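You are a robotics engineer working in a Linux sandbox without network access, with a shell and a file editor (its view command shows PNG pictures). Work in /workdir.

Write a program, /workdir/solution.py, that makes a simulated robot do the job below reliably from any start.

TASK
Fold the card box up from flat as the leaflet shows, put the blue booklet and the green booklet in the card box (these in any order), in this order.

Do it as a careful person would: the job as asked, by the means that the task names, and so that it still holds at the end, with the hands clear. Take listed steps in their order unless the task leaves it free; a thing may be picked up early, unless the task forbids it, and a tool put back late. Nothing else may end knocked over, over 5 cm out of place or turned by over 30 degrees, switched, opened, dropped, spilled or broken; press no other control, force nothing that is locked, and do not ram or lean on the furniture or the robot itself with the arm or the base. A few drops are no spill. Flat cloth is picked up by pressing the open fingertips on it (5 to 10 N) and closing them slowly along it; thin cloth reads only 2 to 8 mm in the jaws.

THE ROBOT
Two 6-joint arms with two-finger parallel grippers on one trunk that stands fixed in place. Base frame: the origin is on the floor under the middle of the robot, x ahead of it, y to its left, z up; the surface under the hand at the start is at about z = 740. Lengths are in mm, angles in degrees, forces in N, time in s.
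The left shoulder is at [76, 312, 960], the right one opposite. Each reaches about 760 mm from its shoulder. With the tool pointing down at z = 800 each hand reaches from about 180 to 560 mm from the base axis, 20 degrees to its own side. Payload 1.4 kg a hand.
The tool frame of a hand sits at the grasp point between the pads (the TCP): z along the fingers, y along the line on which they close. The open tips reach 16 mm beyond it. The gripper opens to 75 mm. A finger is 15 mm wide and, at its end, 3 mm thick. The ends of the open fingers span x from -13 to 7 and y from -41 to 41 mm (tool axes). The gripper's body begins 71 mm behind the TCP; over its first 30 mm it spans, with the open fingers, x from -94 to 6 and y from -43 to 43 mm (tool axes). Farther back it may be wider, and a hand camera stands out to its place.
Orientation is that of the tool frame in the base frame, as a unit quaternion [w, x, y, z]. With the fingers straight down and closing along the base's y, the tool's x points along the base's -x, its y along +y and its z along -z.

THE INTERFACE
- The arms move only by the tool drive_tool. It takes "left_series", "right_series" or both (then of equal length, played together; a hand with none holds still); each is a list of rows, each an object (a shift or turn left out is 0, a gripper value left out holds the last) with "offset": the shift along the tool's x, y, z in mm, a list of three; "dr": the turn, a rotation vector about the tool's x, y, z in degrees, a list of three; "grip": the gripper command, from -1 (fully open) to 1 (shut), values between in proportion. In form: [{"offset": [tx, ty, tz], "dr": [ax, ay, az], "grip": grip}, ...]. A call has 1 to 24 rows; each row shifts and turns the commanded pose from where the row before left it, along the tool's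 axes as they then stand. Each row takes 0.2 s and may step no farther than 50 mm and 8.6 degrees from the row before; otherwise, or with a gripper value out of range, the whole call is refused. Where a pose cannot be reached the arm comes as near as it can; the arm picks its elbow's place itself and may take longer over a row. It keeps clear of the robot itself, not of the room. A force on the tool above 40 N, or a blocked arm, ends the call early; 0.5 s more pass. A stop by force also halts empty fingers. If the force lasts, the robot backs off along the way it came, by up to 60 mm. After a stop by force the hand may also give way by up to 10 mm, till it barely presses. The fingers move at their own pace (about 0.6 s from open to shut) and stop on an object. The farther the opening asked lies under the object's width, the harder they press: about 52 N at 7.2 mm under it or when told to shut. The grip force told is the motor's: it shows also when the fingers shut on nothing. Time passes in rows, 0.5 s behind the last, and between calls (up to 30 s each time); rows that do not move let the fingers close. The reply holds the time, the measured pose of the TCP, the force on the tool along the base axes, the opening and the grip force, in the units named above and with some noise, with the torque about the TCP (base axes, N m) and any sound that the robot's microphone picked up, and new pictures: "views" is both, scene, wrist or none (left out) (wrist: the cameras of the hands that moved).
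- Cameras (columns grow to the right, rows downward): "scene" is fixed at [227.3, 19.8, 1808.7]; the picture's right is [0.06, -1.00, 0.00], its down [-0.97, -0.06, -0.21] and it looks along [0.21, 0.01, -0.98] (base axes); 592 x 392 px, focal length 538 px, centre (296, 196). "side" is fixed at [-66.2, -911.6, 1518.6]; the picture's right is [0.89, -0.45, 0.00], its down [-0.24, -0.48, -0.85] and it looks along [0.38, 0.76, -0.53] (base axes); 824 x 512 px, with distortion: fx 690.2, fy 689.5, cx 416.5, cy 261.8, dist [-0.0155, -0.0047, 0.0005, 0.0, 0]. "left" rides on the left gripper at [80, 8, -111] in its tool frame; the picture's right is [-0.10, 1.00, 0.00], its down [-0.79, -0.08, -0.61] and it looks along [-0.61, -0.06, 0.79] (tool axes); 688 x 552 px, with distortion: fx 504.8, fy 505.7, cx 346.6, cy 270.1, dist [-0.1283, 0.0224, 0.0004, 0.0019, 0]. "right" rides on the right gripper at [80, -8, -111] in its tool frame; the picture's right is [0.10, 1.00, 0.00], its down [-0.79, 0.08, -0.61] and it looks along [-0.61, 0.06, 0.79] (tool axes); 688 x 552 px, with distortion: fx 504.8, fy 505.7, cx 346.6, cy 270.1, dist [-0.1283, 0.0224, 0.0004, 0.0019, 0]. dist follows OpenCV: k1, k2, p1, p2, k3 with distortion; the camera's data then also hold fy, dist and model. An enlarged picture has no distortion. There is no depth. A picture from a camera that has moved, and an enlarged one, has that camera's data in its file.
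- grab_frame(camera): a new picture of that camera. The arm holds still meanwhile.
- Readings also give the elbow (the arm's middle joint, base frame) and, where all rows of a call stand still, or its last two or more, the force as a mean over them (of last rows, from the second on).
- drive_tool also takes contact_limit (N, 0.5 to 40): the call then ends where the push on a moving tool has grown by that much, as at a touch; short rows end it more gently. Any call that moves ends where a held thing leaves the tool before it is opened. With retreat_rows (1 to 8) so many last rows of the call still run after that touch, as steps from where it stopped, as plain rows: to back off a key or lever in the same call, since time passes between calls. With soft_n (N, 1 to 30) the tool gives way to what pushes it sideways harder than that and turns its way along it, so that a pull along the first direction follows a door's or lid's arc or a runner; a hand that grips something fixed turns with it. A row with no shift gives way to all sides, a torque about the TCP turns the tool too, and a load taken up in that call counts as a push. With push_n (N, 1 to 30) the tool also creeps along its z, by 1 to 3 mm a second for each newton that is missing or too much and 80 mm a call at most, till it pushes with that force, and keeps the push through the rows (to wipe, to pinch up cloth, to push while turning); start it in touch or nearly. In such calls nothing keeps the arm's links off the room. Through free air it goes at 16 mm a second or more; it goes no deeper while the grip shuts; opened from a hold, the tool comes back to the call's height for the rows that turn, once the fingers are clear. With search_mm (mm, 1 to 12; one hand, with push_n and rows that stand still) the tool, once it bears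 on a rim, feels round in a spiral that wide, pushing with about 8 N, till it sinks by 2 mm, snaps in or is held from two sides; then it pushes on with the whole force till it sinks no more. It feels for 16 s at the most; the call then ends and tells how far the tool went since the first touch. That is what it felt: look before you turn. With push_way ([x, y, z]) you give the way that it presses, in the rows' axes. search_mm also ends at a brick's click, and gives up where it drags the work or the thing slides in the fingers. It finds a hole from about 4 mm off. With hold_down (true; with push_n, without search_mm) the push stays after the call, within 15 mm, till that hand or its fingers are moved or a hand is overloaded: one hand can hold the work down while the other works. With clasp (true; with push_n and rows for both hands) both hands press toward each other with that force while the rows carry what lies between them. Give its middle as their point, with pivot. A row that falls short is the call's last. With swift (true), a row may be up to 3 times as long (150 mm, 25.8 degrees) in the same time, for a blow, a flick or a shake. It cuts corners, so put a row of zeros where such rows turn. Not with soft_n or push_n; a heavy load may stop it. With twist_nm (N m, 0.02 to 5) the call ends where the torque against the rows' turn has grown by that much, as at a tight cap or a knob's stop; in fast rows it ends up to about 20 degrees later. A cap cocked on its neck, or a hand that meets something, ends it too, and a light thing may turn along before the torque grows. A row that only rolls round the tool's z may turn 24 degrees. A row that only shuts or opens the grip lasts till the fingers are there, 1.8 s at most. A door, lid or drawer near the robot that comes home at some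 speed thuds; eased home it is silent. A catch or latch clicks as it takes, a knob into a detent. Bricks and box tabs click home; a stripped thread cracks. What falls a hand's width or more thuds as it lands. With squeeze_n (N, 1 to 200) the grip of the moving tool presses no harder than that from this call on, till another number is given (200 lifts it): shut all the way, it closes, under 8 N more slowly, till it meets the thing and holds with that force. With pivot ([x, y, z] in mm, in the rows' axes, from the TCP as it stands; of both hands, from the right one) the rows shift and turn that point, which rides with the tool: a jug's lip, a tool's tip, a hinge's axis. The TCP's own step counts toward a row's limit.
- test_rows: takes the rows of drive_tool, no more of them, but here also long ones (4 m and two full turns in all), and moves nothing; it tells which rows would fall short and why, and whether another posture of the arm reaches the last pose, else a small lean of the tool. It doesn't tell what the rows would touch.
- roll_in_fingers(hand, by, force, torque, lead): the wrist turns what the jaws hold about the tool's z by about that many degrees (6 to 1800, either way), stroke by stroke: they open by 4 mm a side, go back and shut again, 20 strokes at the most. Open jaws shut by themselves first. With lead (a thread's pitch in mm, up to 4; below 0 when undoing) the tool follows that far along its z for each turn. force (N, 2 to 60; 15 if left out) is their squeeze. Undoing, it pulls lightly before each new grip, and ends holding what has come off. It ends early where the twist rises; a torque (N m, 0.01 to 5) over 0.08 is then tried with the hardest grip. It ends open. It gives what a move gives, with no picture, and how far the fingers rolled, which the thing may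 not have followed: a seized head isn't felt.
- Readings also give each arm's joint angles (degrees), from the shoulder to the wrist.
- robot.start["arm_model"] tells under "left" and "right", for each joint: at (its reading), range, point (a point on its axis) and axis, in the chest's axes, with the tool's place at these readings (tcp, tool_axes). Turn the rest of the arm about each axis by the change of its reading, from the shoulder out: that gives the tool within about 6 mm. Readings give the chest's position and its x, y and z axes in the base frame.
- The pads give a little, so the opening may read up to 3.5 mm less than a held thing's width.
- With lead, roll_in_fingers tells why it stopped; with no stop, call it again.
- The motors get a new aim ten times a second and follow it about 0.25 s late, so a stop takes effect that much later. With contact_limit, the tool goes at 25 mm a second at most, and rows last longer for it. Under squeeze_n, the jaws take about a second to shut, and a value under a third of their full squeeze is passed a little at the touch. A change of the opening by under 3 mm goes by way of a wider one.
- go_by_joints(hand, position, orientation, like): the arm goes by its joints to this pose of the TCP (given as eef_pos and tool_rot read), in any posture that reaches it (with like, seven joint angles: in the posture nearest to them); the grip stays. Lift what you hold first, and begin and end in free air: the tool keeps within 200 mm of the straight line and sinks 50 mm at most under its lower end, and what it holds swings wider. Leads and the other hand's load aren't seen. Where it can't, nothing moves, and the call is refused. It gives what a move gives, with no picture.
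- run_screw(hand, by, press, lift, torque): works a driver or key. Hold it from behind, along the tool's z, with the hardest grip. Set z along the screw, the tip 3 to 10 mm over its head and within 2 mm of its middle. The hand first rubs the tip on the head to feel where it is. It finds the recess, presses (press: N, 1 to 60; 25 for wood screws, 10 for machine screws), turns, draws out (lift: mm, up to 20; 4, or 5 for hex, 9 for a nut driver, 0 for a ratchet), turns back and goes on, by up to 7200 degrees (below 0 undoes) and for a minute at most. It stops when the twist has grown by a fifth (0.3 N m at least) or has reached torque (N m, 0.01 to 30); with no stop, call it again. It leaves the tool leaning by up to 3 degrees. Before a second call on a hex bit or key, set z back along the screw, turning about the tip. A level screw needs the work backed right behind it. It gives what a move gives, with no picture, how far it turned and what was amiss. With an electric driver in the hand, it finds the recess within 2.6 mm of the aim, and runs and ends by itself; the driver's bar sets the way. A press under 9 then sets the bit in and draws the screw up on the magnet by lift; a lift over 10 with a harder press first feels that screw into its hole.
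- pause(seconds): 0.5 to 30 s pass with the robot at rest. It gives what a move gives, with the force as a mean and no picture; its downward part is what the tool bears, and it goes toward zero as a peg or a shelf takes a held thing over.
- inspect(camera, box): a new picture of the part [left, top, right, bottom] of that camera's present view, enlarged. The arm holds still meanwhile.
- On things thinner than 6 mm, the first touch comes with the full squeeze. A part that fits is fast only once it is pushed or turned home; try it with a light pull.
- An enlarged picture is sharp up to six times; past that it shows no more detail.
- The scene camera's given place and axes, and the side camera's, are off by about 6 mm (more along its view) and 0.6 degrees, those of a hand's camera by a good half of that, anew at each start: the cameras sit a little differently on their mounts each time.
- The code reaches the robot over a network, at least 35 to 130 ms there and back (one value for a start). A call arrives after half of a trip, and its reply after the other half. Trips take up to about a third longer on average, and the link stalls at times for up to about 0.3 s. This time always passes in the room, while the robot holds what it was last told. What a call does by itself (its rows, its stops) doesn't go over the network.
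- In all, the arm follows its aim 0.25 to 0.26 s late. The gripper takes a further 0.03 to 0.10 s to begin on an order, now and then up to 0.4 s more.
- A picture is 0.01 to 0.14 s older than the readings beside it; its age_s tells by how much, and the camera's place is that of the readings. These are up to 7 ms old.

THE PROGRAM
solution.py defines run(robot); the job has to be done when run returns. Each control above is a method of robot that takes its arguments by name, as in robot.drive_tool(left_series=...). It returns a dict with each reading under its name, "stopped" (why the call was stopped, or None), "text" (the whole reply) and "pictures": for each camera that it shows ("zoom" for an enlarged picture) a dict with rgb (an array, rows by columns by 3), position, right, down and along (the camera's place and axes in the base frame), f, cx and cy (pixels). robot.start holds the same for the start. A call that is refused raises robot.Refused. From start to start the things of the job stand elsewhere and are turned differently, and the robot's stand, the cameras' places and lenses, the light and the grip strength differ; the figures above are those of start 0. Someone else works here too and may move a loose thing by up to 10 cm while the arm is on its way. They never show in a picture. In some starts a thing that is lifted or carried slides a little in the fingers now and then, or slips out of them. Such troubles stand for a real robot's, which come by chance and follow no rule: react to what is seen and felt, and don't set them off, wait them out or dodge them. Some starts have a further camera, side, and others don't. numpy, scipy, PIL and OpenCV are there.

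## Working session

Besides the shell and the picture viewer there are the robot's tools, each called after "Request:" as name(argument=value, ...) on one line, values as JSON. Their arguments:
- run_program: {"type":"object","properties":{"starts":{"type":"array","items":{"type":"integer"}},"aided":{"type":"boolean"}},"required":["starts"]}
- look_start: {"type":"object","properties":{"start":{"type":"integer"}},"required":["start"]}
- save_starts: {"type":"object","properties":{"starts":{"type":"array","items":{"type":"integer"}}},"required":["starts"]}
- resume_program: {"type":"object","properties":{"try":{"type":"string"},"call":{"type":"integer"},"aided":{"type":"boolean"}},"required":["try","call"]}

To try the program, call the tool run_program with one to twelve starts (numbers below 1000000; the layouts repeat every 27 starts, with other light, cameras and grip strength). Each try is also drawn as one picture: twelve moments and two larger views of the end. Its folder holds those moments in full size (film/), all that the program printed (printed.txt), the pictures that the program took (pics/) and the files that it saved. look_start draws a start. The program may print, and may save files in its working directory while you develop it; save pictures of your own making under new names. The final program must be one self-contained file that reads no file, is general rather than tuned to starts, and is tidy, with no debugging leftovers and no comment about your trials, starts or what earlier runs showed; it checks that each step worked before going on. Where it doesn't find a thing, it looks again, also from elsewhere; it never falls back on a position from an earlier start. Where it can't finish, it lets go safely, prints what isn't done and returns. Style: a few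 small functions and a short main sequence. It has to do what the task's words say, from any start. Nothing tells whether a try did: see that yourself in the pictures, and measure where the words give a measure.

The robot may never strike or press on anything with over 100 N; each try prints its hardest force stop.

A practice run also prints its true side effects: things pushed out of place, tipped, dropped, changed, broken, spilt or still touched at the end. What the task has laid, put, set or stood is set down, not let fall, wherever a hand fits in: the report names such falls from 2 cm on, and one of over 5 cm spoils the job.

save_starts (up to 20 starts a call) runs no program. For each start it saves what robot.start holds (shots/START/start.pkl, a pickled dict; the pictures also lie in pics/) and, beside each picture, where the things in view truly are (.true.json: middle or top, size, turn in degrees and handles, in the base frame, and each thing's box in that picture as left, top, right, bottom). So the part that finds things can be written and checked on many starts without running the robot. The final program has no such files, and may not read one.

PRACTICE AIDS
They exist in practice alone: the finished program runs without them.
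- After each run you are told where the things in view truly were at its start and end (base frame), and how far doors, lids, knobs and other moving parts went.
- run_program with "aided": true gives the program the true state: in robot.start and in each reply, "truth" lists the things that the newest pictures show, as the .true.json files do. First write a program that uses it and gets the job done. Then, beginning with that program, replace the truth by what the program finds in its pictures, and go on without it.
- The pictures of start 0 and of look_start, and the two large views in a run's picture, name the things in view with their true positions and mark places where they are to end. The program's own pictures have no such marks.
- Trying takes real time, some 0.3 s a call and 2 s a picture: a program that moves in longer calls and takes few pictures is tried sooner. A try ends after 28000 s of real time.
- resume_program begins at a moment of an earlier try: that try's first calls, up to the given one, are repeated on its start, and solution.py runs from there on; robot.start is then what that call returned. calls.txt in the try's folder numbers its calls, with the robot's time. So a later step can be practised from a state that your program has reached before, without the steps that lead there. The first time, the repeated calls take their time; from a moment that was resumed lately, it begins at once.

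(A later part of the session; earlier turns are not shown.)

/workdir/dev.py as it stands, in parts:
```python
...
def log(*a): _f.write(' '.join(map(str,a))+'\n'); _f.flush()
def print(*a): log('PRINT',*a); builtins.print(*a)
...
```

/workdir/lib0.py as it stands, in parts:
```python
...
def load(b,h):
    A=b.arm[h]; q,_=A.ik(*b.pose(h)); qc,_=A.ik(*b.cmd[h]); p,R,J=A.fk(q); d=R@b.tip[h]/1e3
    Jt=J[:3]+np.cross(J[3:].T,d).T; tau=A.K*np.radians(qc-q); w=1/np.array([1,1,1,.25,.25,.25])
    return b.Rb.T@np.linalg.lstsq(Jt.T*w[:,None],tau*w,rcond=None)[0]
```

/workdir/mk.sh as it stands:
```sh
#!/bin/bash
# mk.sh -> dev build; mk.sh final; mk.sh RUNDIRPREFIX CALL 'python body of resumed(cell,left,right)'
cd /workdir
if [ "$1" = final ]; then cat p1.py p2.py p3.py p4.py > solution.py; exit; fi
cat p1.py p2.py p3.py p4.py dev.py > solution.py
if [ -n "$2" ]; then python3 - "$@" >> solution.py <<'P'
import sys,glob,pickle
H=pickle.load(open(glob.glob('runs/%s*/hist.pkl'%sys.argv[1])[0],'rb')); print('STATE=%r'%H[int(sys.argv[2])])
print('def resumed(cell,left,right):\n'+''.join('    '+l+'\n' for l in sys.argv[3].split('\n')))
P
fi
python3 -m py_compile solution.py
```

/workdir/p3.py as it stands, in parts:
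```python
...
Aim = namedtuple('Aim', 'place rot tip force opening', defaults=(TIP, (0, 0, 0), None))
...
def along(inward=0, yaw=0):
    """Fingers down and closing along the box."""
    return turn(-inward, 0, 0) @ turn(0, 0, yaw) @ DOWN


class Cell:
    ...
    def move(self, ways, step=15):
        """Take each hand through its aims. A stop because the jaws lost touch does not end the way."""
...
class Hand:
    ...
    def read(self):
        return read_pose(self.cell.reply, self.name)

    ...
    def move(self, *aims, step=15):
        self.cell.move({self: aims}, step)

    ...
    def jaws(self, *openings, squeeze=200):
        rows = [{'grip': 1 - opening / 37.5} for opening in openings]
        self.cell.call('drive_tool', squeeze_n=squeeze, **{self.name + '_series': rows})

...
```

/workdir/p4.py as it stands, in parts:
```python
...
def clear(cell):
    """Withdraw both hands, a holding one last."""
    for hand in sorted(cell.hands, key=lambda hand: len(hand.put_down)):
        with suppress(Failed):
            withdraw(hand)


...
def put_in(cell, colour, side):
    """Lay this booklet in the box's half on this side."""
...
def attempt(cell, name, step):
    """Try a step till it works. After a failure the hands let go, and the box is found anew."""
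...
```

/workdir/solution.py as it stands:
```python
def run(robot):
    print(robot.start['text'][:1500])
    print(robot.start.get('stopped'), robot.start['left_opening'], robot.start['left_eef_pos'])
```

```bash
cd /workdir && ./mk.sh final && diff solution.py /tmp/final_v75.py && echo restored; grep -l "left the tool" runs/*/log.txt 2>/dev/null | tail -30; cat dev.py
```

```text
restored
runs/053_start2/log.txt
runs/055_start2/log.txt
runs/056_start2/log.txt
runs/057_start2/log.txt
runs/061_start1/log.txt
runs/062_start25/log.txt
runs/062_start6/log.txt
runs/066_start8/log.txt
runs/067_start3/log.txt
runs/067_start8/log.txt
runs/068_start10/log.txt
runs/068_start12/log.txt
runs/068_start14/log.txt
runs/068_start9/log.txt
runs/070_start126/log.txt
runs/074_start128/log.txt


# ================= dev wrapper
import sys, pickle, time, builtins
np.set_printoptions(linewidth=200,formatter={'float':lambda x:'%g'%(round(x,1)+0)})
_f=open('log.txt','w'); TR={}; N=[0]; HIST={}; OFF=[None]; SEEN={}; VIEWS=[]; PICS=[0]; ASKED={}
def log(*a): _f.write(' '.join(map(str,a))+'\n'); _f.flush()
def print(*a): log('PRINT',*a); builtins.print(*a)
def _who():
    f=sys._getframe(2)
    while f.f_code.co_name in ('call','play','move','jaws','jump','view','pause','scene','_call','_move','_wrap','see','<lambda>'): f=f.f_back
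    return '%s:%d'%(f.f_code.co_name[:9],f.f_lineno-f.f_code.co_firstlineno)
def _ang():
    o=[''.join(w[0] for w in n.split()[2:])+'%d'%t['now'] for n,t in TR.items() if 'now' in t and abs(t['now'])>1.5 and abs(t['now']-SEEN.get(n,0))>1.5]
    SEEN.update({n:t['now'] for n,t in TR.items() if 'now' in t and abs(t['now']-SEEN.get(n,0))>1.5})
    return ' '.join(o)
def _err(cell):
    b=TR.get('card box')
    if not b or OFF[0] is None: return ''
    c0,y0,m0,my0=OFF[0]; p=turn(0,0,my0-y0)@(np.array(b['centre'])-c0)+m0
    return 'box%s'%np.array([p[0]-cell.box['x'],p[1]-cell.box['y'],b['yaw']+90-y0+my0-cell.box['yaw']]).round(1)+(' t%d'%b['tilt'] if b['tilt']>1 else '')
_c=Cell.call
def _call(s,control,**k):
    st={a:b for a,b in s.__dict__.items() if a not in('robot','hands','reply')}
    HIST[N[0]]=pickle.dumps((N[0],st,[{a:[tuple(x) for x in b] if a=='put_down' else ASKED.get(h.name,b) if a=='asked' else b for a,b in h.__dict__.items() if a not in('cell','arm')} for h in s.hands],[h.arm.__dict__ for h in s.hands],OFF[0]))
    r=_c(s,control,**k); N[0]+=1; PICS[0]+=control=='grab_frame'
    ASKED.update({h.name:h.asked for h in s.hands})
    for t in r.get('truth',[]): TR[t['name']]=t
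    for l in r['text'].split('\n'):
        if not re.match(r'taken|stops so far|time_s|(left|right)_|chest|stopped: None|\w+ joints allow|.*times; it has|truth|head pan',l) and l.strip(): log('   NOTE',N[0],l[:150])
    if r['stopped']: log('   STOP',N[0],r['stopped'][:70])
    return r
Cell.call=_call
def _line(h,aim=None):
    o=[N[0],_who(),h.name[0]]
    if aim is not None:
        w=h.where(aim.tip); o+=[w.round(),'e',(w-aim.place).round()]
    log(*o,'op%.1f'%h.opening(),_ang(),_err(h.cell))
_m=Cell.move
def _move(s,ways,step=15):
    _m(s,ways,step)
    for h,a in ways.items(): _line(h,a[-1])
Cell.move=_move
_j=Hand.jump
def _wrap(h,aim): _j(h,aim); _line(h,aim)
Hand.jump=_wrap
_w=Hand.jaws
def _wrap(h,*a,**k): _w(h,*a,**k); _line(h)
Hand.jaws=_wrap
_fb=fit_box; FITS=[]
def fit_box(view,box,spread,reach):
    b,n=_fb(view,box,spread,reach); FITS.append((n,b,view,spread)); return b,n
def _fitlog():
    if not FITS: return
    n,b,view,spread=max(FITS,key=lambda f:f[0]); full=lambda k:'card box '+k+('' if 'ear' in k else ' wall' if k.split()[-1]!='top' else '')
    tr=lambda k: TR.get(full('back' if k=='tilt' else k).replace(' top',' wall top'),{}).get('now',np.nan)
    log(N[0],'FIT n',[f[0] for f in FITS],' '.join('%s %.1f/%.1f'%(k,b.get(k,0),tr(k)) for k in spread if k not in('x','y','yaw','z')),np.array([b['x'],b['y'],b['yaw']]),_err(type('o',(),{'box':b})))
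    VIEWS.append((N[0],PICS[0],view.place,view.axes,dict(b),{k:t.get('now') for k,t in TR.items() if 'now' in t})); FITS.clear()
_see=see
def see(*a):
    try: return _see(*a)
    finally: _fitlog()
_fa=fit_arm
def fit_arm(arm,views,box,touches=()):
    e=arm.error; n=_fa(arm,views,box,touches)
    if touches: p,R=arm.true_pose(touches[0],e); q,Q=arm.true_pose(touches[0]); log('ARM',n,arm.error,'touch %.1f>%.1f'%((p+R@TIP)[2]-754.8,(q+Q@TIP)[2]-754.8))
    return n
_mh=measure_hinge
def measure_hinge(view,box,hinge,angles):
    a=_mh(view,box,hinge,angles); log(N[0],'HINGE',hinge,a,'/',TR.get('card box '+hinge,{}).get('now')); return a
_fn=locate
def locate(cell):
    try: d=_fn(cell)
    finally: _fitlog()
    t=TR.get('card box'); b=cell.box
    if t and OFF[0] is None: OFF[0]=(np.array(t['centre']),t['yaw']+90,np.array([b['x'],b['y'],753]),b['yaw']); log('TRUE',np.array(t['centre']))
    return d
_fc=find_cover
def find_cover(view,colour,near,within):
    f=_fc(view,colour,near,within); t=TR.get(colour+' booklet')
    if f and t and OFF[0]:
        c0,y0,m0,my0=OFF[0]; p=turn(0,0,my0-y0)@(np.array(t['centre'])-c0)+m0; log(N[0],'COVER',colour,f[0],'err',(p-f[0])[:2],round((t['yaw']-f[1]+90)%180-90),'z',t['centre'][2],'tilt',t['tilt'])
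    else: log(N[0],'COVER',colour,f)
    VIEWS.append((N[0],PICS[0],view.place,view.axes,(colour,near,within),t))
    return f
def _final():
    o=[''.join(w[0] for w in n.split()[2:])+'%d'%t['now'] for n,t in TR.items() if 'now' in t and not 76<t['now']<102]
    b=TR.get('card box')
    return ' '.join(o)+' '+' '.join(str(np.array(TR[c+' booklet']['centre'])-b['centre']) for c in ('blue','green') if c+' booklet' in TR)
def restore(robot,state):
    n,st,hs,arms,OFF[0]=pickle.loads(state); N[0]=n; c=Cell.__new__(Cell); c.__dict__.update(st); c.robot=robot; c.reply=robot.start; H=[]
    for d,a in zip(hs,arms):
        h=Hand.__new__(Hand); h.__dict__.update(d); h.cell=c; h.put_down=[Aim(*x) for x in h.put_down]; h.arm=Arm.__new__(Arm); h.arm.__dict__.update(a); H.append(h)
    c.hands=tuple(H); return c
_run=run; STATE=None
def run(robot):
    for t in robot.start.get('truth',[]): TR[t['name']]=t
    try:
        if STATE:
            c=restore(robot,STATE)
            try: resumed(c,*c.hands)
            except Failed as e: print('Not done:',e)
        else: _run(robot)
    finally: pickle.dump(VIEWS,open('views.pkl','wb')); pickle.dump(HIST,open('hist.pkl','wb')); log('END',N[0],_final())
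```

Request:
run_program(starts=[8100,8103,8104,8105,8106,8108])

```text
start 8100: the program ran to its end; ended at 379 s after 249 calls; force stops 0; side effects: none; picture: runs/078_start8100/film.png
truly, at the start (base frame, mm): card box middle [465.0, 30.0, 753.0], turned -91.0 degrees; blue booklet middle [438.0, 358.0, 763.0], turned 36.0 degrees; card box inside top [469.0, 30.0, 755.0], turned -91.0 degrees; green booklet middle [462.0, -292.0, 763.0], turned -82.0 degrees; card box left front ear middle [382.0, 148.0, 753.0], turned to 0.0 degrees (shut 90.0, open 0.0); card box right front ear middle [379.0, -86.0, 753.0], turned to 0.0 degrees (shut 90.0, open 0.0); card box left wall top middle [466.0, 175.0, 753.0], turned to 0.0 degrees (shut 90.0, open 0.0); card box front wall middle [379.0, 31.0, 753.0], turned to 0.0 degrees (shut 90.0, open 0.0); card box left inner wall middle [467.0, 202.0, 753.0], turned to 0.0 degrees (shut 90.0, open 0.0); card box left outer wall middle [466.0, 148.0, 753.0], turned to 0.0 degrees (shut 90.0, open 0.0); card box right outer wall middle [463.0, -87.0, 753.0], turned to 0.0 degrees (shut 90.0, open 0.0); card box right wall top middle [463.0, -115.0, 753.0], turned to 0.0 degrees (shut 90.0, open 0.0); card box right inner wall middle [463.0, -141.0, 753.0], turned to 0.0 degrees (shut 90.0, open 0.0); blue work board middle [455.0, 30.0, 746.0], turned -91.0 degrees; card box left back ear middle [550.0, 146.0, 753.0], turned to 0.0 degrees (shut 90.0, open 0.0); card box right back ear middle [548.0, -88.0, 753.0], turned to 0.0 degrees (shut 90.0, open 0.0)
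truly, at the end (base frame, mm): card box middle [388.0, 25.0, 753.0], turned -90.0 degrees; blue booklet middle [391.0, 62.0, 766.0], turned 90.0 degrees; card box inside top [392.0, 25.0, 755.0], turned -90.0 degrees; green booklet middle [390.0, -12.0, 766.0], turned -90.0 degrees; card box left wall top middle [388.0, 115.0, 802.0], turned to 81.0 degrees (shut 90.0, open 0.0); blue paste cloth middle [632.0, -620.0, 767.0], its own corners [[694.0, -620.0, 755.0], [652.0, -696.0, 746.0], [701.0, -654.0, 746.0], [592.0, -529.0, 741.0]], 20% lying open; card box left front ear middle [354.0, 115.0, 777.0], turned to 89.5 degrees (shut 90.0, open 0.0); card box left outer wall middle [388.0, 119.0, 778.0], turned to 89.5 degrees (shut 90.0, open 0.0); card box left inner wall middle [388.0, 112.0, 779.0], turned to 98.0 degrees (shut 90.0, open 0.0); card box right wall top middle [388.0, -65.0, 802.0], turned to 80.6 degrees (shut 90.0, open 0.0); card box left back ear middle [424.0, 115.0, 778.0], turned to 89.5 degrees (shut 90.0, open 0.0)
truly, parts that move: card box left front ear turns from 90 (shut) to 0 (open) degrees: 0 at the start, 0 to 160.9 on the way, 89.5 at the end; card box right front ear turns from 90 (shut) to 0 (open) degrees: 0 at the start, 0 to 156 on the way, 89.5 at the end; card box left wall top turns from 90 (shut) to 0 (open) degrees: 0 at the start, 0 to 99.1 on the way, 81 at the end; card box front wall turns from 90 (shut) to 0 (open) degrees: 0 at the start, 0 to 94.7 on the way, 89.4 at the end; card box left inner wall turns from 90 (shut) to 0 (open) degrees: 0 at the start, 0 to 109.3 on the way, 98 at the end; card box left outer wall turns from 90 (shut) to 0 (open) degrees: 0 at the start, 0 to 90.6 on the way, 89.5 at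 the end; card box right outer wall turns from 90 (shut) to 0 (open) degrees: 0 at the start, 0 to 90.6 on the way, 89.5 at the end; card box right wall top turns from 90 (shut) to 0 (open) degrees: 0 at the start, 0 to 99.9 on the way, 80.6 at the end

start 8103: the program ran to its end; ended at 383 s after 255 calls; force stops 0; side effects: none; picture: runs/078_start8103/film.png
truly, at the start (base frame, mm): card box middle [458.0, 95.0, 753.0], turned -90.0 degrees; blue booklet middle [422.0, 366.0, 763.0], turned -167.0 degrees; card box inside top [462.0, 95.0, 755.0], turned -90.0 degrees; green booklet middle [433.0, -245.0, 763.0], turned -86.0 degrees; card box left front ear middle [373.0, 211.0, 753.0], turned to 0.0 degrees (shut 90.0, open 0.0); card box left wall top middle [457.0, 239.0, 753.0], turned to -0.0 degrees (shut 90.0, open 0.0); card box left inner wall middle [457.0, 266.0, 753.0], turned to -0.0 degrees (shut 90.0, open 0.0); card box left outer wall middle [457.0, 212.0, 753.0], turned to 0.0 degrees (shut 90.0, open 0.0); card box front wall middle [372.0, 94.0, 753.0], turned to -0.0 degrees (shut 90.0, open 0.0); blue work board middle [448.0, 95.0, 746.0], turned -90.0 degrees; card box left back ear middle [542.0, 212.0, 753.0], turned to 0.0 degrees (shut 90.0, open 0.0); card box right front ear middle [374.0, -23.0, 753.0], turned to 0.0 degrees (shut 90.0, open 0.0); card box back wall middle [544.0, 95.0, 753.0], turned to -0.0 degrees (shut 90.0, open 0.0); card box right outer wall middle [459.0, -23.0, 753.0], turned to 0.0 degrees (shut 90.0, open 0.0); card box right wall top middle [459.0, -50.0, 753.0], turned to -0.0 degrees (shut 90.0, open 0.0); card box right back ear middle [543.0, -22.0, 753.0],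 turned to 0.0 degrees (shut 90.0, open 0.0)
truly, at the end (base frame, mm): card box middle [378.0, 89.0, 753.0], turned -88.0 degrees; blue booklet middle [381.0, 127.0, 766.0], turned -88.0 degrees; card box inside top [382.0, 89.0, 755.0], turned -88.0 degrees; green booklet middle [383.0, 52.0, 766.0], turned -88.0 degrees; card box left wall top middle [375.0, 179.0, 802.0], turned to 80.3 degrees (shut 90.0, open 0.0); card box left front ear middle [340.0, 178.0, 777.0], turned to 89.5 degrees (shut 90.0, open 0.0); card box left outer wall middle [375.0, 182.0, 778.0], turned to 89.5 degrees (shut 90.0, open 0.0); card box left inner wall middle [375.0, 175.0, 779.0], turned to 98.7 degrees (shut 90.0, open 0.0); card box left back ear middle [411.0, 180.0, 777.0], turned to 89.5 degrees (shut 90.0, open 0.0); blue paste cloth middle [632.0, -570.0, 767.0], its own corners [[693.0, -570.0, 755.0], [652.0, -646.0, 746.0], [701.0, -604.0, 746.0], [592.0, -479.0, 741.0]], 20% lying open; card box front wall middle [316.0, 87.0, 778.0], turned to 88.8 degrees (shut 90.0, open 0.0)
truly, parts that move: card box left front ear turns from 90 (shut) to 0 (open) degrees: 0 at the start, 0 to 154.5 on the way, 89.5 at the end; card box left wall top turns from 90 (shut) to 0 (open) degrees: -0 at the start, -0 to 99.8 on the way, 80.3 at the end; card box left inner wall turns from 90 (shut) to 0 (open) degrees: -0 at the start, -0 to 111 on the way, 98.7 at the end; card box left outer wall turns from 90 (shut) to 0 (open) degrees: 0 at the start, 0 to 90.6 on the way, 89.5 at the end; card box front wall turns from 90 (shut) to 0 (open) degrees: -0 at the start, -0 to 95.7 on the way, 88.8 at the end; card box left back ear turns from 90 (shut) to 0 (open) degrees: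 0 at the start, -17.8 to 149.2 on the way, 89.5 at the end; card box right front ear turns from 90 (shut) to 0 (open) degrees: 0 at the start, 0 to 157.2 on the way, 89.5 at the end; card box back wall turns from 90 (shut) to 0 (open) degrees: -0 at the start, -0 to 144.6 on the way, 87.5 at the end

start 8104: the program ran to its end; ended at 379 s after 249 calls; force stops 0; side effects: none; picture: runs/078_start8104/film.png
truly, at the start (base frame, mm): card box middle [457.0, 6.0, 753.0], turned -90.0 degrees; blue booklet middle [452.0, 341.0, 763.0], turned 35.0 degrees; card box inside top [461.0, 6.0, 755.0], turned -90.0 degrees; green booklet middle [369.0, -271.0, 763.0], turned -13.0 degrees; card box right front ear middle [373.0, -111.0, 753.0], turned to 0.0 degrees (shut 90.0, open 0.0); card box front wall middle [371.0, 6.0, 753.0], turned to 0.0 degrees (shut 90.0, open 0.0); card box right outer wall middle [457.0, -112.0, 753.0], turned to 0.0 degrees (shut 90.0, open 0.0); card box right wall top middle [457.0, -139.0, 753.0], turned to 0.0 degrees (shut 90.0, open 0.0); card box right inner wall middle [457.0, -166.0, 753.0], turned to 0.0 degrees (shut 90.0, open 0.0); blue work board middle [447.0, 6.0, 746.0], turned -90.0 degrees; card box right back ear middle [541.0, -111.0, 753.0], turned to 0.0 degrees (shut 90.0, open 0.0); card box left front ear middle [373.0, 123.0, 753.0], turned to 0.0 degrees (shut 90.0, open 0.0); card box back wall middle [543.0, 6.0, 753.0], turned to 0.0 degrees (shut 90.0, open 0.0); card box left outer wall middle [457.0, 123.0, 753.0], turned to 0.0 degrees (shut 90.0, open 0.0); card box left wall top middle [457.0, 151.0, 753.0], turned to 0.0 degrees (shut 90.0, open 0.0); card box left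 inner wall middle [457.0, 178.0, 753.0], turned to 0.0 degrees (shut 90.0, open 0.0)
truly, at the end (base frame, mm): card box middle [390.0, 6.0, 753.0], turned -89.0 degrees; blue booklet middle [392.0, 43.0, 766.0], turned 91.0 degrees; card box inside top [394.0, 6.0, 755.0], turned -89.0 degrees; green booklet middle [395.0, -30.0, 766.0], turned -90.0 degrees; card box left wall top middle [389.0, 96.0, 802.0], turned to 80.5 degrees (shut 90.0, open 0.0); card box left front ear middle [354.0, 95.0, 777.0], turned to 89.5 degrees (shut 90.0, open 0.0); blue paste cloth middle [632.0, -620.0, 767.0], its own corners [[693.0, -620.0, 755.0], [652.0, -696.0, 746.0], [701.0, -654.0, 746.0], [592.0, -529.0, 741.0]], 20% lying open; card box left outer wall middle [389.0, 99.0, 778.0], turned to 89.5 degrees (shut 90.0, open 0.0)
truly, parts that move: card box right front ear turns from 90 (shut) to 0 (open) degrees: 0 at the start, 0 to 159.1 on the way, 89.5 at the end; card box front wall turns from 90 (shut) to 0 (open) degrees: 0 at the start, 0 to 94.1 on the way, 89.2 at the end; card box right outer wall turns from 90 (shut) to 0 (open) degrees: 0 at the start, 0 to 90.6 on the way, 89.5 at the end; card box right wall top turns from 90 (shut) to 0 (open) degrees: 0 at the start, 0 to 100 on the way, 80.1 at the end; card box right inner wall turns from 90 (shut) to 0 (open) degrees: 0 at the start, 0 to 103.7 on the way, 98.9 at the end; card box right back ear turns from 90 (shut) to 0 (open) degrees: 0 at the start, -36.4 to 159.2 on the way, 89.5 at the end; card box left front ear turns from 90 (shut) to 0 (open) degrees: 0 at the start, 0 to 158.3 on the way, 89.5 at the end; card box back wall turns from 90 (shut) to 0 (open) degrees: 0 at the start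, 0 to 151.1 on the way, 88.8 at the end

start 8105: the program ran to its end; ended at 389 s after 259 calls; force stops 0; side effects: none; picture: runs/078_start8105/film.png
truly, at the start (base frame, mm): card box middle [512.0, 23.0, 753.0], turned -90.0 degrees; blue booklet middle [590.0, 303.0, 763.0], turned -4.0 degrees; card box inside top [516.0, 23.0, 755.0], turned -90.0 degrees; green booklet middle [467.0, -241.0, 763.0], turned -26.0 degrees; card box right front ear middle [428.0, -94.0, 753.0], turned to 0.0 degrees (shut 90.0, open 0.0); card box front wall middle [426.0, 23.0, 753.0], turned to 0.0 degrees (shut 90.0, open 0.0); card box right outer wall middle [512.0, -95.0, 753.0], turned to 0.0 degrees (shut 90.0, open 0.0); card box right wall top middle [512.0, -122.0, 753.0], turned to 0.0 degrees (shut 90.0, open 0.0); card box right inner wall middle [512.0, -149.0, 753.0], turned to 0.0 degrees (shut 90.0, open 0.0); blue work board middle [502.0, 23.0, 746.0], turned -90.0 degrees; card box left front ear middle [428.0, 140.0, 753.0], turned to 0.0 degrees (shut 90.0, open 0.0); card box right back ear middle [596.0, -94.0, 753.0], turned to 0.0 degrees (shut 90.0, open 0.0); card box left outer wall middle [512.0, 141.0, 753.0], turned to 0.0 degrees (shut 90.0, open 0.0); card box back wall middle [598.0, 23.0, 753.0], turned to 0.0 degrees (shut 90.0, open 0.0); card box left wall top middle [512.0, 168.0, 753.0], turned to 0.0 degrees (shut 90.0, open 0.0); card box left inner wall middle [512.0, 195.0, 753.0], turned to 0.0 degrees (shut 90.0, open 0.0)
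truly, at the end (base frame, mm): card box middle [445.0, 11.0, 753.0], turned -90.0 degrees; blue booklet middle [446.0, 43.0, 766.0], turned -91.0 degrees; card box inside top [449.0, 11.0, 755.0], turned -90.0 degrees; green booklet middle [450.0, -28.0, 766.0], turned -91.0 degrees; card box left front ear middle [410.0, 102.0, 776.0], turned to 89.5 degrees (shut 90.0, open 0.0); card box left wall top middle [445.0, 102.0, 802.0], turned to 80.0 degrees (shut 90.0, open 0.0)
truly, parts that move: card box right front ear turns from 90 (shut) to 0 (open) degrees: 0 at the start, 0 to 156.5 on the way, 89.5 at the end; card box front wall turns from 90 (shut) to 0 (open) degrees: 0 at the start, 0 to 93.5 on the way, 89.7 at the end; card box right outer wall turns from 90 (shut) to 0 (open) degrees: 0 at the start, 0 to 90.6 on the way, 89.5 at the end; card box right wall top turns from 90 (shut) to 0 (open) degrees: 0 at the start, 0 to 99.6 on the way, 80.7 at the end; card box right inner wall turns from 90 (shut) to 0 (open) degrees: 0 at the start, 0 to 107.6 on the way, 98.3 at the end; card box left front ear turns from 90 (shut) to 0 (open) degrees: 0 at the start, 0 to 156.7 on the way, 89.5 at the end; card box right back ear turns from 90 (shut) to 0 (open) degrees: 0 at the start, -45 to 159.5 on the way, 89.5 at the end; card box left outer wall turns from 90 (shut) to 0 (open) degrees: 0 at the start, 0 to 90.6 on the way, 89.5 at the end

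start 8106: the program ran to its end; ended at 390 s after 257 calls; force stops 0; side effects: none; picture: runs/078_start8106/film.png
truly, at the start (base frame, mm): card box middle [406.0, 104.0, 753.0], turned -90.0 degrees; blue booklet middle [382.0, 463.0, 760.0], turned 69.0 degrees; card box inside top [410.0, 104.0, 755.0], turned -90.0 degrees; green booklet middle [434.0, -214.0, 763.0], turned 42.0 degrees; card box right front ear middle [321.0, -13.0, 753.0], turned to 0.0 degrees (shut 90.0, open 0.0); card box right outer wall middle [406.0, -13.0, 753.0], turned to 0.0 degrees (shut 90.0, open 0.0); card box right wall top middle [406.0, -41.0, 753.0], turned to 0.0 degrees (shut 90.0, open 0.0); card box right inner wall middle [406.0, -68.0, 753.0], turned to 0.0 degrees (shut 90.0, open 0.0); card box front wall middle [320.0, 104.0, 753.0], turned to 0.0 degrees (shut 90.0, open 0.0); blue work board middle [396.0, 104.0, 746.0], turned -90.0 degrees; card box right back ear middle [490.0, -13.0, 753.0], turned to 0.0 degrees (shut 90.0, open 0.0); card box left front ear middle [321.0, 221.0, 753.0], turned to 0.0 degrees (shut 90.0, open 0.0); card box back wall middle [491.0, 104.0, 753.0], turned to -0.0 degrees (shut 90.0, open 0.0); card box left outer wall middle [405.0, 222.0, 753.0], turned to 0.0 degrees (shut 90.0, open 0.0); card box left wall top middle [405.0, 249.0, 753.0], turned to 0.0 degrees (shut 90.0, open 0.0); card box left inner wall middle [405.0, 276.0, 753.0], turned to 0.0 degrees (shut 90.0, open 0.0)
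truly, at the end (base frame, mm): card box middle [402.0, 97.0, 753.0], turned -89.0 degrees; blue booklet middle [405.0, 131.0, 766.0], turned 91.0 degrees; card box inside top [406.0, 97.0, 755.0], turned -89.0 degrees; green booklet middle [403.0, 60.0, 766.0], turned 90.0 degrees; card box left wall top middle [401.0, 187.0, 802.0], turned to 80.8 degrees (shut 90.0, open 0.0); card box left front ear middle [366.0, 187.0, 776.0], turned to 89.5 degrees (shut 90.0, open 0.0); card box left outer wall middle [401.0, 191.0, 778.0], turned to 89.5 degrees (shut 90.0, open 0.0); card box left inner wall middle [401.0, 184.0, 779.0], turned to 98.3 degrees (shut 90.0, open 0.0); card box left back ear middle [437.0, 188.0, 777.0], turned to 89.5 degrees (shut 90.0, open 0.0); blue paste cloth middle [582.0, -570.0, 767.0], its own corners [[643.0, -570.0, 755.0], [602.0, -646.0, 746.0], [651.0, -604.0, 746.0], [542.0, -479.0, 741.0]], 20% lying open; card box front wall middle [341.0, 96.0, 778.0], turned to 89.6 degrees (shut 90.0, open 0.0); blue work board middle [396.0, 104.0, 746.0], turned -90.0 degrees
truly, parts that move: card box right front ear turns from 90 (shut) to 0 (open) degrees: 0 at the start, 0 to 157.7 on the way, 89.5 at the end; card box right outer wall turns from 90 (shut) to 0 (open) degrees: 0 at the start, 0 to 90.6 on the way, 89.5 at the end; card box right wall top turns from 90 (shut) to 0 (open) degrees: 0 at the start, 0 to 99.7 on the way, 80.6 at the end; card box right inner wall turns from 90 (shut) to 0 (open) degrees: 0 at the start, 0 to 111.6 on the way, 98.4 at the end; card box front wall turns from 90 (shut) to 0 (open) degrees: 0 at the start, 0 to 94.7 on the way, 89.6 at the end; card box right back ear turns from 90 (shut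) to 0 (open) degrees: 0 at the start, -18.7 to 157.5 on the way, 89.5 at the end; card box left front ear turns from 90 (shut) to 0 (open) degrees: 0 at the start, 0 to 158.7 on the way, 89.5 at the end; card box back wall turns from 90 (shut) to 0 (open) degrees: -0 at the start, -0 to 145 on the way, 87.5 at the end

start 8108: the program ran to its end; ended at 384 s after 255 calls; force stops 0; side effects: none; picture: runs/078_start8108/film.png
truly, at the start (base frame, mm): card box middle [416.0, 20.0, 753.0], turned -89.0 degrees; blue booklet middle [438.0, 284.0, 763.0], turned -76.0 degrees; card box inside top [420.0, 20.0, 755.0], turned -89.0 degrees; green booklet middle [320.0, -233.0, 763.0], turned 131.0 degrees; card box right front ear middle [333.0, -98.0, 753.0], turned to 0.0 degrees (shut 90.0, open 0.0); card box right outer wall middle [418.0, -97.0, 753.0], turned to 0.0 degrees (shut 90.0, open 0.0); card box right wall top middle [418.0, -125.0, 753.0], turned to 0.0 degrees (shut 90.0, open 0.0); card box right inner wall middle [418.0, -151.0, 753.0], turned to 0.0 degrees (shut 90.0, open 0.0); card box front wall middle [330.0, 19.0, 753.0], turned to 0.0 degrees (shut 90.0, open 0.0); blue work board middle [406.0, 20.0, 746.0], turned -89.0 degrees; card box right back ear middle [502.0, -95.0, 753.0], turned to 0.0 degrees (shut 90.0, open 0.0); card box back wall middle [501.0, 22.0, 753.0], turned to 0.0 degrees (shut 90.0, open 0.0); card box left front ear middle [330.0, 136.0, 753.0], turned to 0.0 degrees (shut 90.0, open 0.0); card box left outer wall middle [414.0, 138.0, 753.0], turned to 0.0 degrees (shut 90.0, open 0.0); card box left wall top middle [414.0, 165.0, 753.0], turned to 0.0 degrees (shut 90.0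, open 0.0); card box left back ear middle [498.0, 138.0, 753.0], turned to 0.0 degrees (shut 90.0, open 0.0)
truly, at the end (base frame, mm): card box middle [414.0, 14.0, 753.0], turned -88.0 degrees; blue booklet middle [416.0, 50.0, 766.0], turned -89.0 degrees; card box inside top [418.0, 14.0, 755.0], turned -88.0 degrees; green booklet middle [419.0, -22.0, 766.0], turned 91.0 degrees; blue paste cloth middle [582.0, -620.0, 767.0], its own corners [[644.0, -620.0, 755.0], [602.0, -696.0, 746.0], [651.0, -654.0, 746.0], [542.0, -529.0, 741.0]], 20% lying open; card box left wall top middle [412.0, 104.0, 802.0], turned to 80.8 degrees (shut 90.0, open 0.0); card box left front ear middle [377.0, 103.0, 777.0], turned to 89.5 degrees (shut 90.0, open 0.0); card box left outer wall middle [412.0, 107.0, 778.0], turned to 89.4 degrees (shut 90.0, open 0.0); card box left inner wall middle [412.0, 100.0, 779.0], turned to 98.2 degrees (shut 90.0, open 0.0)
truly, parts that move: card box right front ear turns from 90 (shut) to 0 (open) degrees: 0 at the start, 0 to 164.3 on the way, 89.5 at the end; card box right outer wall turns from 90 (shut) to 0 (open) degrees: 0 at the start, 0 to 90.6 on the way, 89.5 at the end; card box right wall top turns from 90 (shut) to 0 (open) degrees: 0 at the start, 0 to 98.9 on the way, 80.8 at the end; card box right inner wall turns from 90 (shut) to 0 (open) degrees: 0 at the start, 0 to 111.1 on the way, 98.2 at the end; card box front wall turns from 90 (shut) to 0 (open) degrees: 0 at the start, 0 to 93.4 on the way, 88.2 at the end; card box right back ear turns from 90 (shut) to 0 (open) degrees: 0 at the start, -18.2 to 157.8 on the way, 89.5 at the end; card box back wall turns from 90 (shut) to 0 (open) degrees: 0 at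 the start, 0 to 144.8 on the way, 86.6 at the end; card box left front ear turns from 90 (shut) to 0 (open) degrees: 0 at the start, 0 to 158 on the way, 89.5 at the end
```

```bash
cd /workdir && cat > ends.py <<'E'
import sys, glob, json
from PIL import Image, ImageDraw
runs = sorted(sum([glob.glob(f'runs/{p}*') for p in sys.argv[1:]], []))
W, H = 400, 300
s = Image.new('RGB', (W * 3, H * ((len(runs) + 2) // 3)))
import numpy as np
for i, r in enumerate(runs):
    f = sorted(glob.glob(r + '/pics/*_scene.png'))[-1]
    c = json.load(open(f[:-3] + 'json')); im = Image.open(f).convert('RGB')
    q = (np.array([405, 30, 770]) - c['position']) @ np.array([c['right'], c['down'], c['along']]).T
    u, v = c['f'] * q[:2] / q[2] + (c['cx'], c['cy'])
    im = im.crop((int(u - 120), int(v - 90), int(u + 120), int(v + 90))).resize((W, H), Image.LANCZOS)
    ImageDraw.Draw(im).text((4, 4), r, fill='red'); s.paste(im, (i % 3 * W, i // 3 * H))
    print(r, repr(open(r + '/printed.txt').read()))
s.save('view/a.png')
E
python3 ends.py 078
```

```text
runs/078_start8100 ''
runs/078_start8103 ''
runs/078_start8104 ''
runs/078_start8105 ''
runs/078_start8106 ''
runs/078_start8108 ''
```

View /workdir/view/a.png

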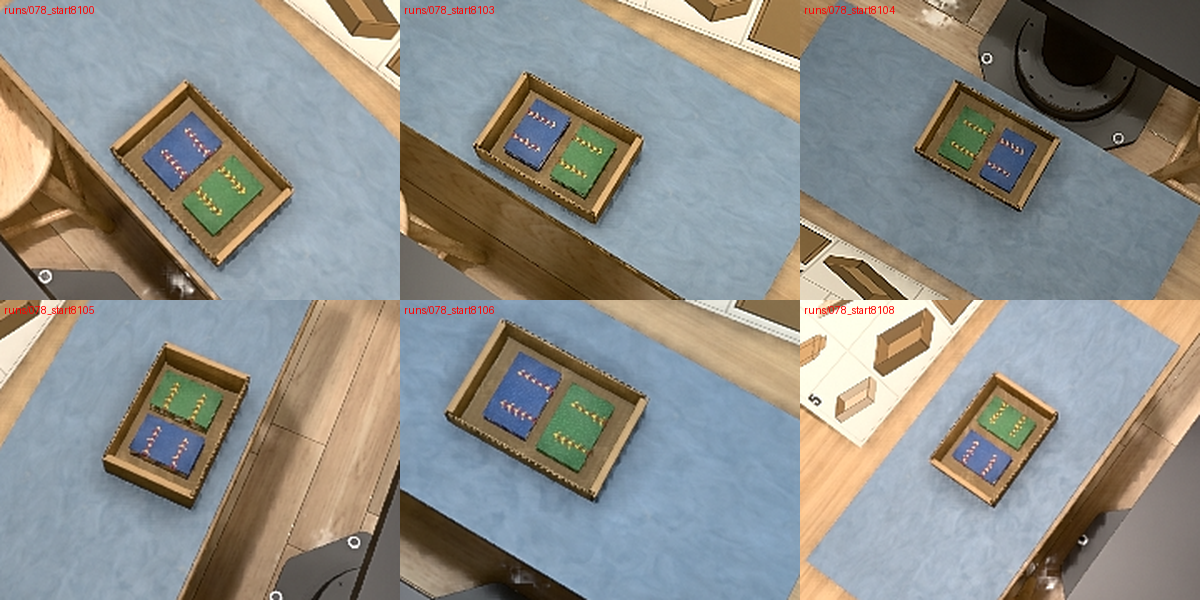

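```bash
cd /workdir && for f in runs/06[1-8]_*/log.txt runs/074*/log.txt; do grep -A1 "left the tool" $f | grep -E "lay_|lower|pick" | sed "s|^|$f: |" | cut -c1-140; done; grep -H PRINT runs/06[1-8]_*/log.txt runs/074*/log.txt | cut -c1-150; echo; tail -45 runs/074_start130/log.txt | cut -c1-130
```

```text
runs/062_start6/log.txt: 206 pick_book:15 r [33 314 75] e [1 -1 -1] op0.1  box[-1.8 1.6 -0.3]
runs/061_start1/log.txt:PRINT Not done: a finger has landed on the booklet
runs/061_start13/log.txt:PRINT Not done: the green booklet does not lie in the box
runs/061_start7/log.txt:PRINT Not done: out of reach, approached as far as the arm can: row 3 (row 3: the arm would meet the robot's body; short by 20
runs/062_start6/log.txt:PRINT Not done: the booklet is not in the jaws
runs/062_start7/log.txt:PRINT Not done: the box is not where it was
runs/063_start5/log.txt:PRINT Trying to fold the front wall: stopped in row 19 (left hand): the arm was blocked (hand on something outside); the comma
runs/063_start5/log.txt:PRINT Trying to fold the front wall: stopped in row 18 (left hand): the arm was blocked (hand on something outside); the comma
runs/063_start5/log.txt:PRINT Trying to fold the front wall: stopped in row 18 (left hand): the arm was blocked (hand on something outside); the comma
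runs/064_start5/log.txt:PRINT Trying to put the blue booklet in: something is in the way
runs/064_start5/log.txt:PRINT Trying to put the blue booklet in: something is in the way
runs/064_start5/log.txt:PRINT Trying to put the blue booklet in: something is in the way
runs/064_start5/log.txt:PRINT Trying to put the blue booklet in: something is in the way
runs/064_start5/log.txt:PRINT Trying to put the blue booklet in: something is in the way
runs/064_start5/log.txt:PRINT Trying to put the blue booklet in: something is in the way
runs/064_start5/log.txt:PRINT Not done: put the blue booklet in, put the green booklet in
runs/064_start6/log.txt:PRINT Trying to put the blue booklet in: the booklet is not in the jaws
runs/064_start7/log.txt:PRINT Trying to fold the back wall: the back wall does not stay up
runs/064_start7/log.txt:PRINT Trying to close the left end: the ears of the left end do not stay in
runs/064_start7/log.txt:PRINT Trying to close the left end: the tabs of the left end have not clicked
runs/064_start7/log.txt:PRINT Trying to close the left end: the box is not where it was
runs/064_start7/log.txt:PRINT Trying to close the left end: the box is not where it was
runs/064_start7/log.txt:PRINT Trying to close the left end: the box is not where it was
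runs/064_start7/log.txt:PRINT Trying to close the left end: the box is not where it was
runs/064_start7/log.txt:PRINT Not done: close the left end, close the right end, put the blue booklet in, put the green booklet in
runs/066_start8/log.txt:PRINT Trying to close the right end: the tabs of the right end have not clicked
runs/066_start8/log.txt:PRINT Trying to close the right end: the tabs of the right end have not clicked
runs/066_start8/log.txt:PRINT Trying to close the right end: the tabs of the right end have not clicked
runs/066_start8/log.txt:PRINT Trying to close the right end: the tabs of the right end have not clicked
runs/066_start8/log.txt:PRINT Trying to close the right end: the box is not where it was
runs/066_start8/log.txt:PRINT Trying to close the right end: the box is not where it was
runs/066_start8/log.txt:PRINT Not done: close the right end, put the blue booklet in, put the green booklet in
runs/067_start8/log.txt:PRINT Trying to put the green booklet in: the booklet is not in the jaws
runs/068_start12/log.txt:PRINT Trying to calibrate the left arm: the left camera does not agree with the scene camera

204 withdraw:11 l [-63 70 108] e [-1 1 -2] op30.0  box[-1.3 1.2 0.3]
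205 park:4 l [-81 468 188] e [0 0 0] op30.0  box[-1.3 1.2 0.3]
206 FIT n [263, 263]  [362.8 17 2.1] box[-1 -0.6 0.2]
207 COVER blue [464.5 331.5 774] err [1.2 0.6] 0 z 763.0 tilt 0
208 pick_book:1 l op75.0  box[-1.1 -0.6 0.3]
209 pick_book:2 l [102 298 101] e [-1 -2 1] op75.0  box[-1.1 -0.6 0.3]
211 COVER blue [462.8 331.2 774] err [2.9 0.9] 0 z 763.0 tilt 0
212 pick_book:7 l [111 309 66] e [0 -1 2] op75.0  box[-1.1 -0.6 0.3]
214 COVER blue [463 331.4 774] err [2.7 0.7] 0 z 763.0 tilt 0
215 pick_book:7 l [111 309 66] e [0 -2 2] op75.0  box[-1.1 -0.6 0.3]
216 lower:2 l [112 309 38] e [0 -2 3] op75.0  box[-1.1 -0.6 0.3]
217 lower:2 l [113 310 0] e [2 0 10] op75.0  box[-1.1 -0.6 0.3]
218 pick_book:10 l [110 310 1] e [-1 -1 -3] op75.0  box[-1.1 -0.6 0.3]
219 pick_book:11 l op56.0  box[-1.1 -0.6 0.3]
220 lay_bookl:3 l [110 309 71] e [-1 -1 -5] op56.0  box[-1.1 -0.6 0.3]
221 lay_bookl:5 l [0 34 75] e [0 -2 -1] op56.0  box[-1.1 -0.6 0.3]
222 lower:2 l [1 35 29] e [1 -1 1] op56.0  box[-1.1 -0.6 0.3]
223 lay_bookl:9 l [0 35 7] e [0 -1 2] op56.0  box[-1.1 -0.6 0.3]
224 lay_bookl:12 l op64.1  box[-1.1 -0.6 0.3]
225 lay_bookl:13 l [-13 36 98] e [2 0 -2] op64.1  box[-1.1 -0.6 0.3]
226 park:4 l [-80 468 187] e [1 2 -1] op64.1  box[-1.1 -0.6 0.3]
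227 FIT n [266, 270]  [363.1 17 2.1] box[-1.3 -0.6 0.3]
228 COVER blue [363.1 53.3 774] err [1.5 -0.9] 0 z 766.0 tilt 0
229 FIT n [274, 272]  [363 17 2.1] box[-1.1 -0.6 0.2]
230 COVER green [460 -272.7 774] err [-2.3 -0.3] 0 z 763.0 tilt 0
231 pick_book:1 r op75.0  box[-1.3 -0.5 0.3]
232 pick_book:2 r [84 278 101] e [0 -1 1] op75.0  box[-1.3 -0.5 0.3]
234 COVER green [457.4 -269.4 774] err [0.4 -3.5] -1 z 763.0 tilt 0
235 pick_book:7 r [86 289 66] e [2 -1 2] op75.0  box[-1.3 -0.5 0.3]
237 COVER green [457.3 -269.4 774] err [0.5 -3.5] 0 z 763.0 tilt 0
238 pick_book:7 r [86 289 66] e [2 -1 2] op75.0  box[-1.3 -0.5 0.3]
239 lower:2 r [85 288 38] e [1 -1 3] op75.0  box[-1.3 -0.5 0.3]
240 lower:2 r [85 290 -2] e [2 0 8] op75.0  box[-1.3 -0.5 0.3]
241 pick_book:10 r [82 289 -1] e [-1 0 -3] op75.0  box[-1.3 -0.5 0.3]
242 pick_book:11 r op56.0  box[-1.3 -0.5 0.3]
243 lay_bookl:3 r [81 289 71] e [-3 -1 -5] op56.0  box[-1.3 -0.5 0.3]
244 lay_bookl:5 r [1 36 76] e [1 0 0] op56.0  box[-1.3 -0.5 0.3]
245 lower:2 r [0 36 29] e [0 0 1] op56.0  box[-1.3 -0.5 0.3]
246 lay_bookl:9 r [0 36 6] e [0 0 1] op56.0  box[-1.3 -0.5 0.3]
247 lay_bookl:12 r op64.0  box[-1.3 -0.5 0.3]
248 lay_bookl:13 r [-14 36 97] e [1 0 -3] op64.0  box[-1.3 -0.5 0.3]
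249 park:4 r [-115 495 188] e [2 2 0] op64.0  box[-1.3 -0.5 0.3]
250 FIT n [255, 252]  [362.6 16.5 2.1] box[-0.8 -0.1 0.2]
251 COVER green [363.7 -19.4 774] err [1.4 -0.2] -1 z 766.0 tilt 0
END 251  [3 36 13] [3 -36 13]
```

```bash
cd /workdir && cat > dropt.sh <<'E'
#!/bin/bash
# dropt.sh X Y YAW : practice only - let go of the carried booklet there, then run the recovery
./mk.sh 074_start130 220 "left.move(Aim(($1,$2,76),along(0,$3),(0,0,16)),step=25); left.jaws(75,75); left.put_down=[]
clear(cell)
log('DROPPED', [ (t['centre'],t['tilt']) for n,t in TR.items() if n=='blue booklet'])
ok=attempt(cell,'put the blue booklet in',lambda: put_in(cell,'blue','left'))
log('RESULT',ok)"
E
chmod +x dropt.sh; ./dropt.sh 20 112 0
```

```text
(no output)
```

Request:
resume_program(try="074_start130", call=220, aided=true)

```text
start 130: the program ran to its end; ended at 400 s after 28 calls; force stops 0; side effects: none; picture: runs/079_start130/film.png
truly, at the start (base frame, mm): card box middle [412.0, 23.0, 753.0], turned -90.0 degrees; blue booklet middle [470.0, 339.0, 763.0], turned -42.0 degrees; card box inside top [416.0, 23.0, 755.0], turned -90.0 degrees; green booklet middle [458.0, -266.0, 763.0], turned 7.0 degrees; card box right front ear middle [328.0, -94.0, 753.0], turned to 0.0 degrees (shut 90.0, open 0.0); card box left front ear middle [328.0, 140.0, 753.0], turned to 0.0 degrees (shut 90.0, open 0.0); card box right outer wall middle [412.0, -95.0, 753.0], turned to 0.0 degrees (shut 90.0, open 0.0); card box right wall top middle [412.0, -122.0, 753.0], turned to 0.0 degrees (shut 90.0, open 0.0); card box right inner wall middle [412.0, -149.0, 753.0], turned to 0.0 degrees (shut 90.0, open 0.0); card box left outer wall middle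 [412.0, 140.0, 753.0], turned to 0.0 degrees (shut 90.0, open 0.0); card box front wall middle [326.0, 23.0, 753.0], turned to 0.0 degrees (shut 90.0, open 0.0); card box left wall top middle [412.0, 168.0, 753.0], turned to 0.0 degrees (shut 90.0, open 0.0); card box left inner wall middle [412.0, 195.0, 753.0], turned to 0.0 degrees (shut 90.0, open 0.0); blue work board middle [402.0, 23.0, 746.0], turned -90.0 degrees; card box right back ear middle [496.0, -94.0, 753.0], turned to 0.0 degrees (shut 90.0, open 0.0); card box left back ear middle [496.0, 140.0, 753.0], turned to 0.0 degrees (shut 90.0, open 0.0)
truly, at the end (base frame, mm): card box middle [364.0, 25.0, 753.0], turned -88.0 degrees; blue booklet middle [367.0, 62.0, 766.0], turned 92.0 degrees; card box inside top [368.0, 25.0, 755.0], turned -88.0 degrees; green booklet middle [458.0, -266.0, 763.0], turned 7.0 degrees; blue paste cloth middle [582.0, -620.0, 767.0], its own corners [[643.0, -620.0, 755.0], [602.0, -696.0, 746.0], [651.0, -654.0, 746.0], [542.0, -529.0, 741.0]], 20% lying open; card box left wall top middle [362.0, 116.0, 802.0], turned to 80.8 degrees (shut 90.0, open 0.0); card box left front ear middle [327.0, 115.0, 776.0], turned to 89.5 degrees (shut 90.0, open 0.0); card box left outer wall middle [361.0, 119.0, 778.0], turned to 89.5 degrees (shut 90.0, open 0.0); card box left inner wall middle [362.0, 112.0, 779.0], turned to 98.2 degrees (shut 90.0, open 0.0); card box left back ear middle [396.0, 116.0, 776.0], turned to 89.5 degrees (shut 90.0, open 0.0); card box right wall top middle [367.0, -65.0, 802.0], turned to 81.2 degrees (shut 90.0, open 0.0)
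truly, parts that move: card box right front ear turns from 90 (shut) to 0 (open) degrees: 0 at the start, 0 to 158.6 on the way, 89.5 at the end; card box left front ear turns from 90 (shut) to 0 (open) degrees: 0 at the start, 0 to 158.3 on the way, 89.5 at the end; card box right outer wall turns from 90 (shut) to 0 (open) degrees: 0 at the start, 0 to 90.6 on the way, 89.5 at the end; card box right wall top turns from 90 (shut) to 0 (open) degrees: 0 at the start, 0 to 100 on the way, 81.2 at the end; card box right inner wall turns from 90 (shut) to 0 (open) degrees: 0 at the start, 0 to 110.2 on the way, 97.9 at the end; card box left outer wall turns from 90 (shut) to 0 (open) degrees: 0 at the start, 0 to 90.6 on the way, 89.5 at the end; card box front wall turns from 90 (shut) to 0 (open) degrees: 0 at the start, 0 to 94.5 on the way, 89.8 at the end; card box left wall top turns from 90 (shut) to 0 (open) degrees: 0 at the start, 0 to 99.8 on the way, 80.8 at the end
```

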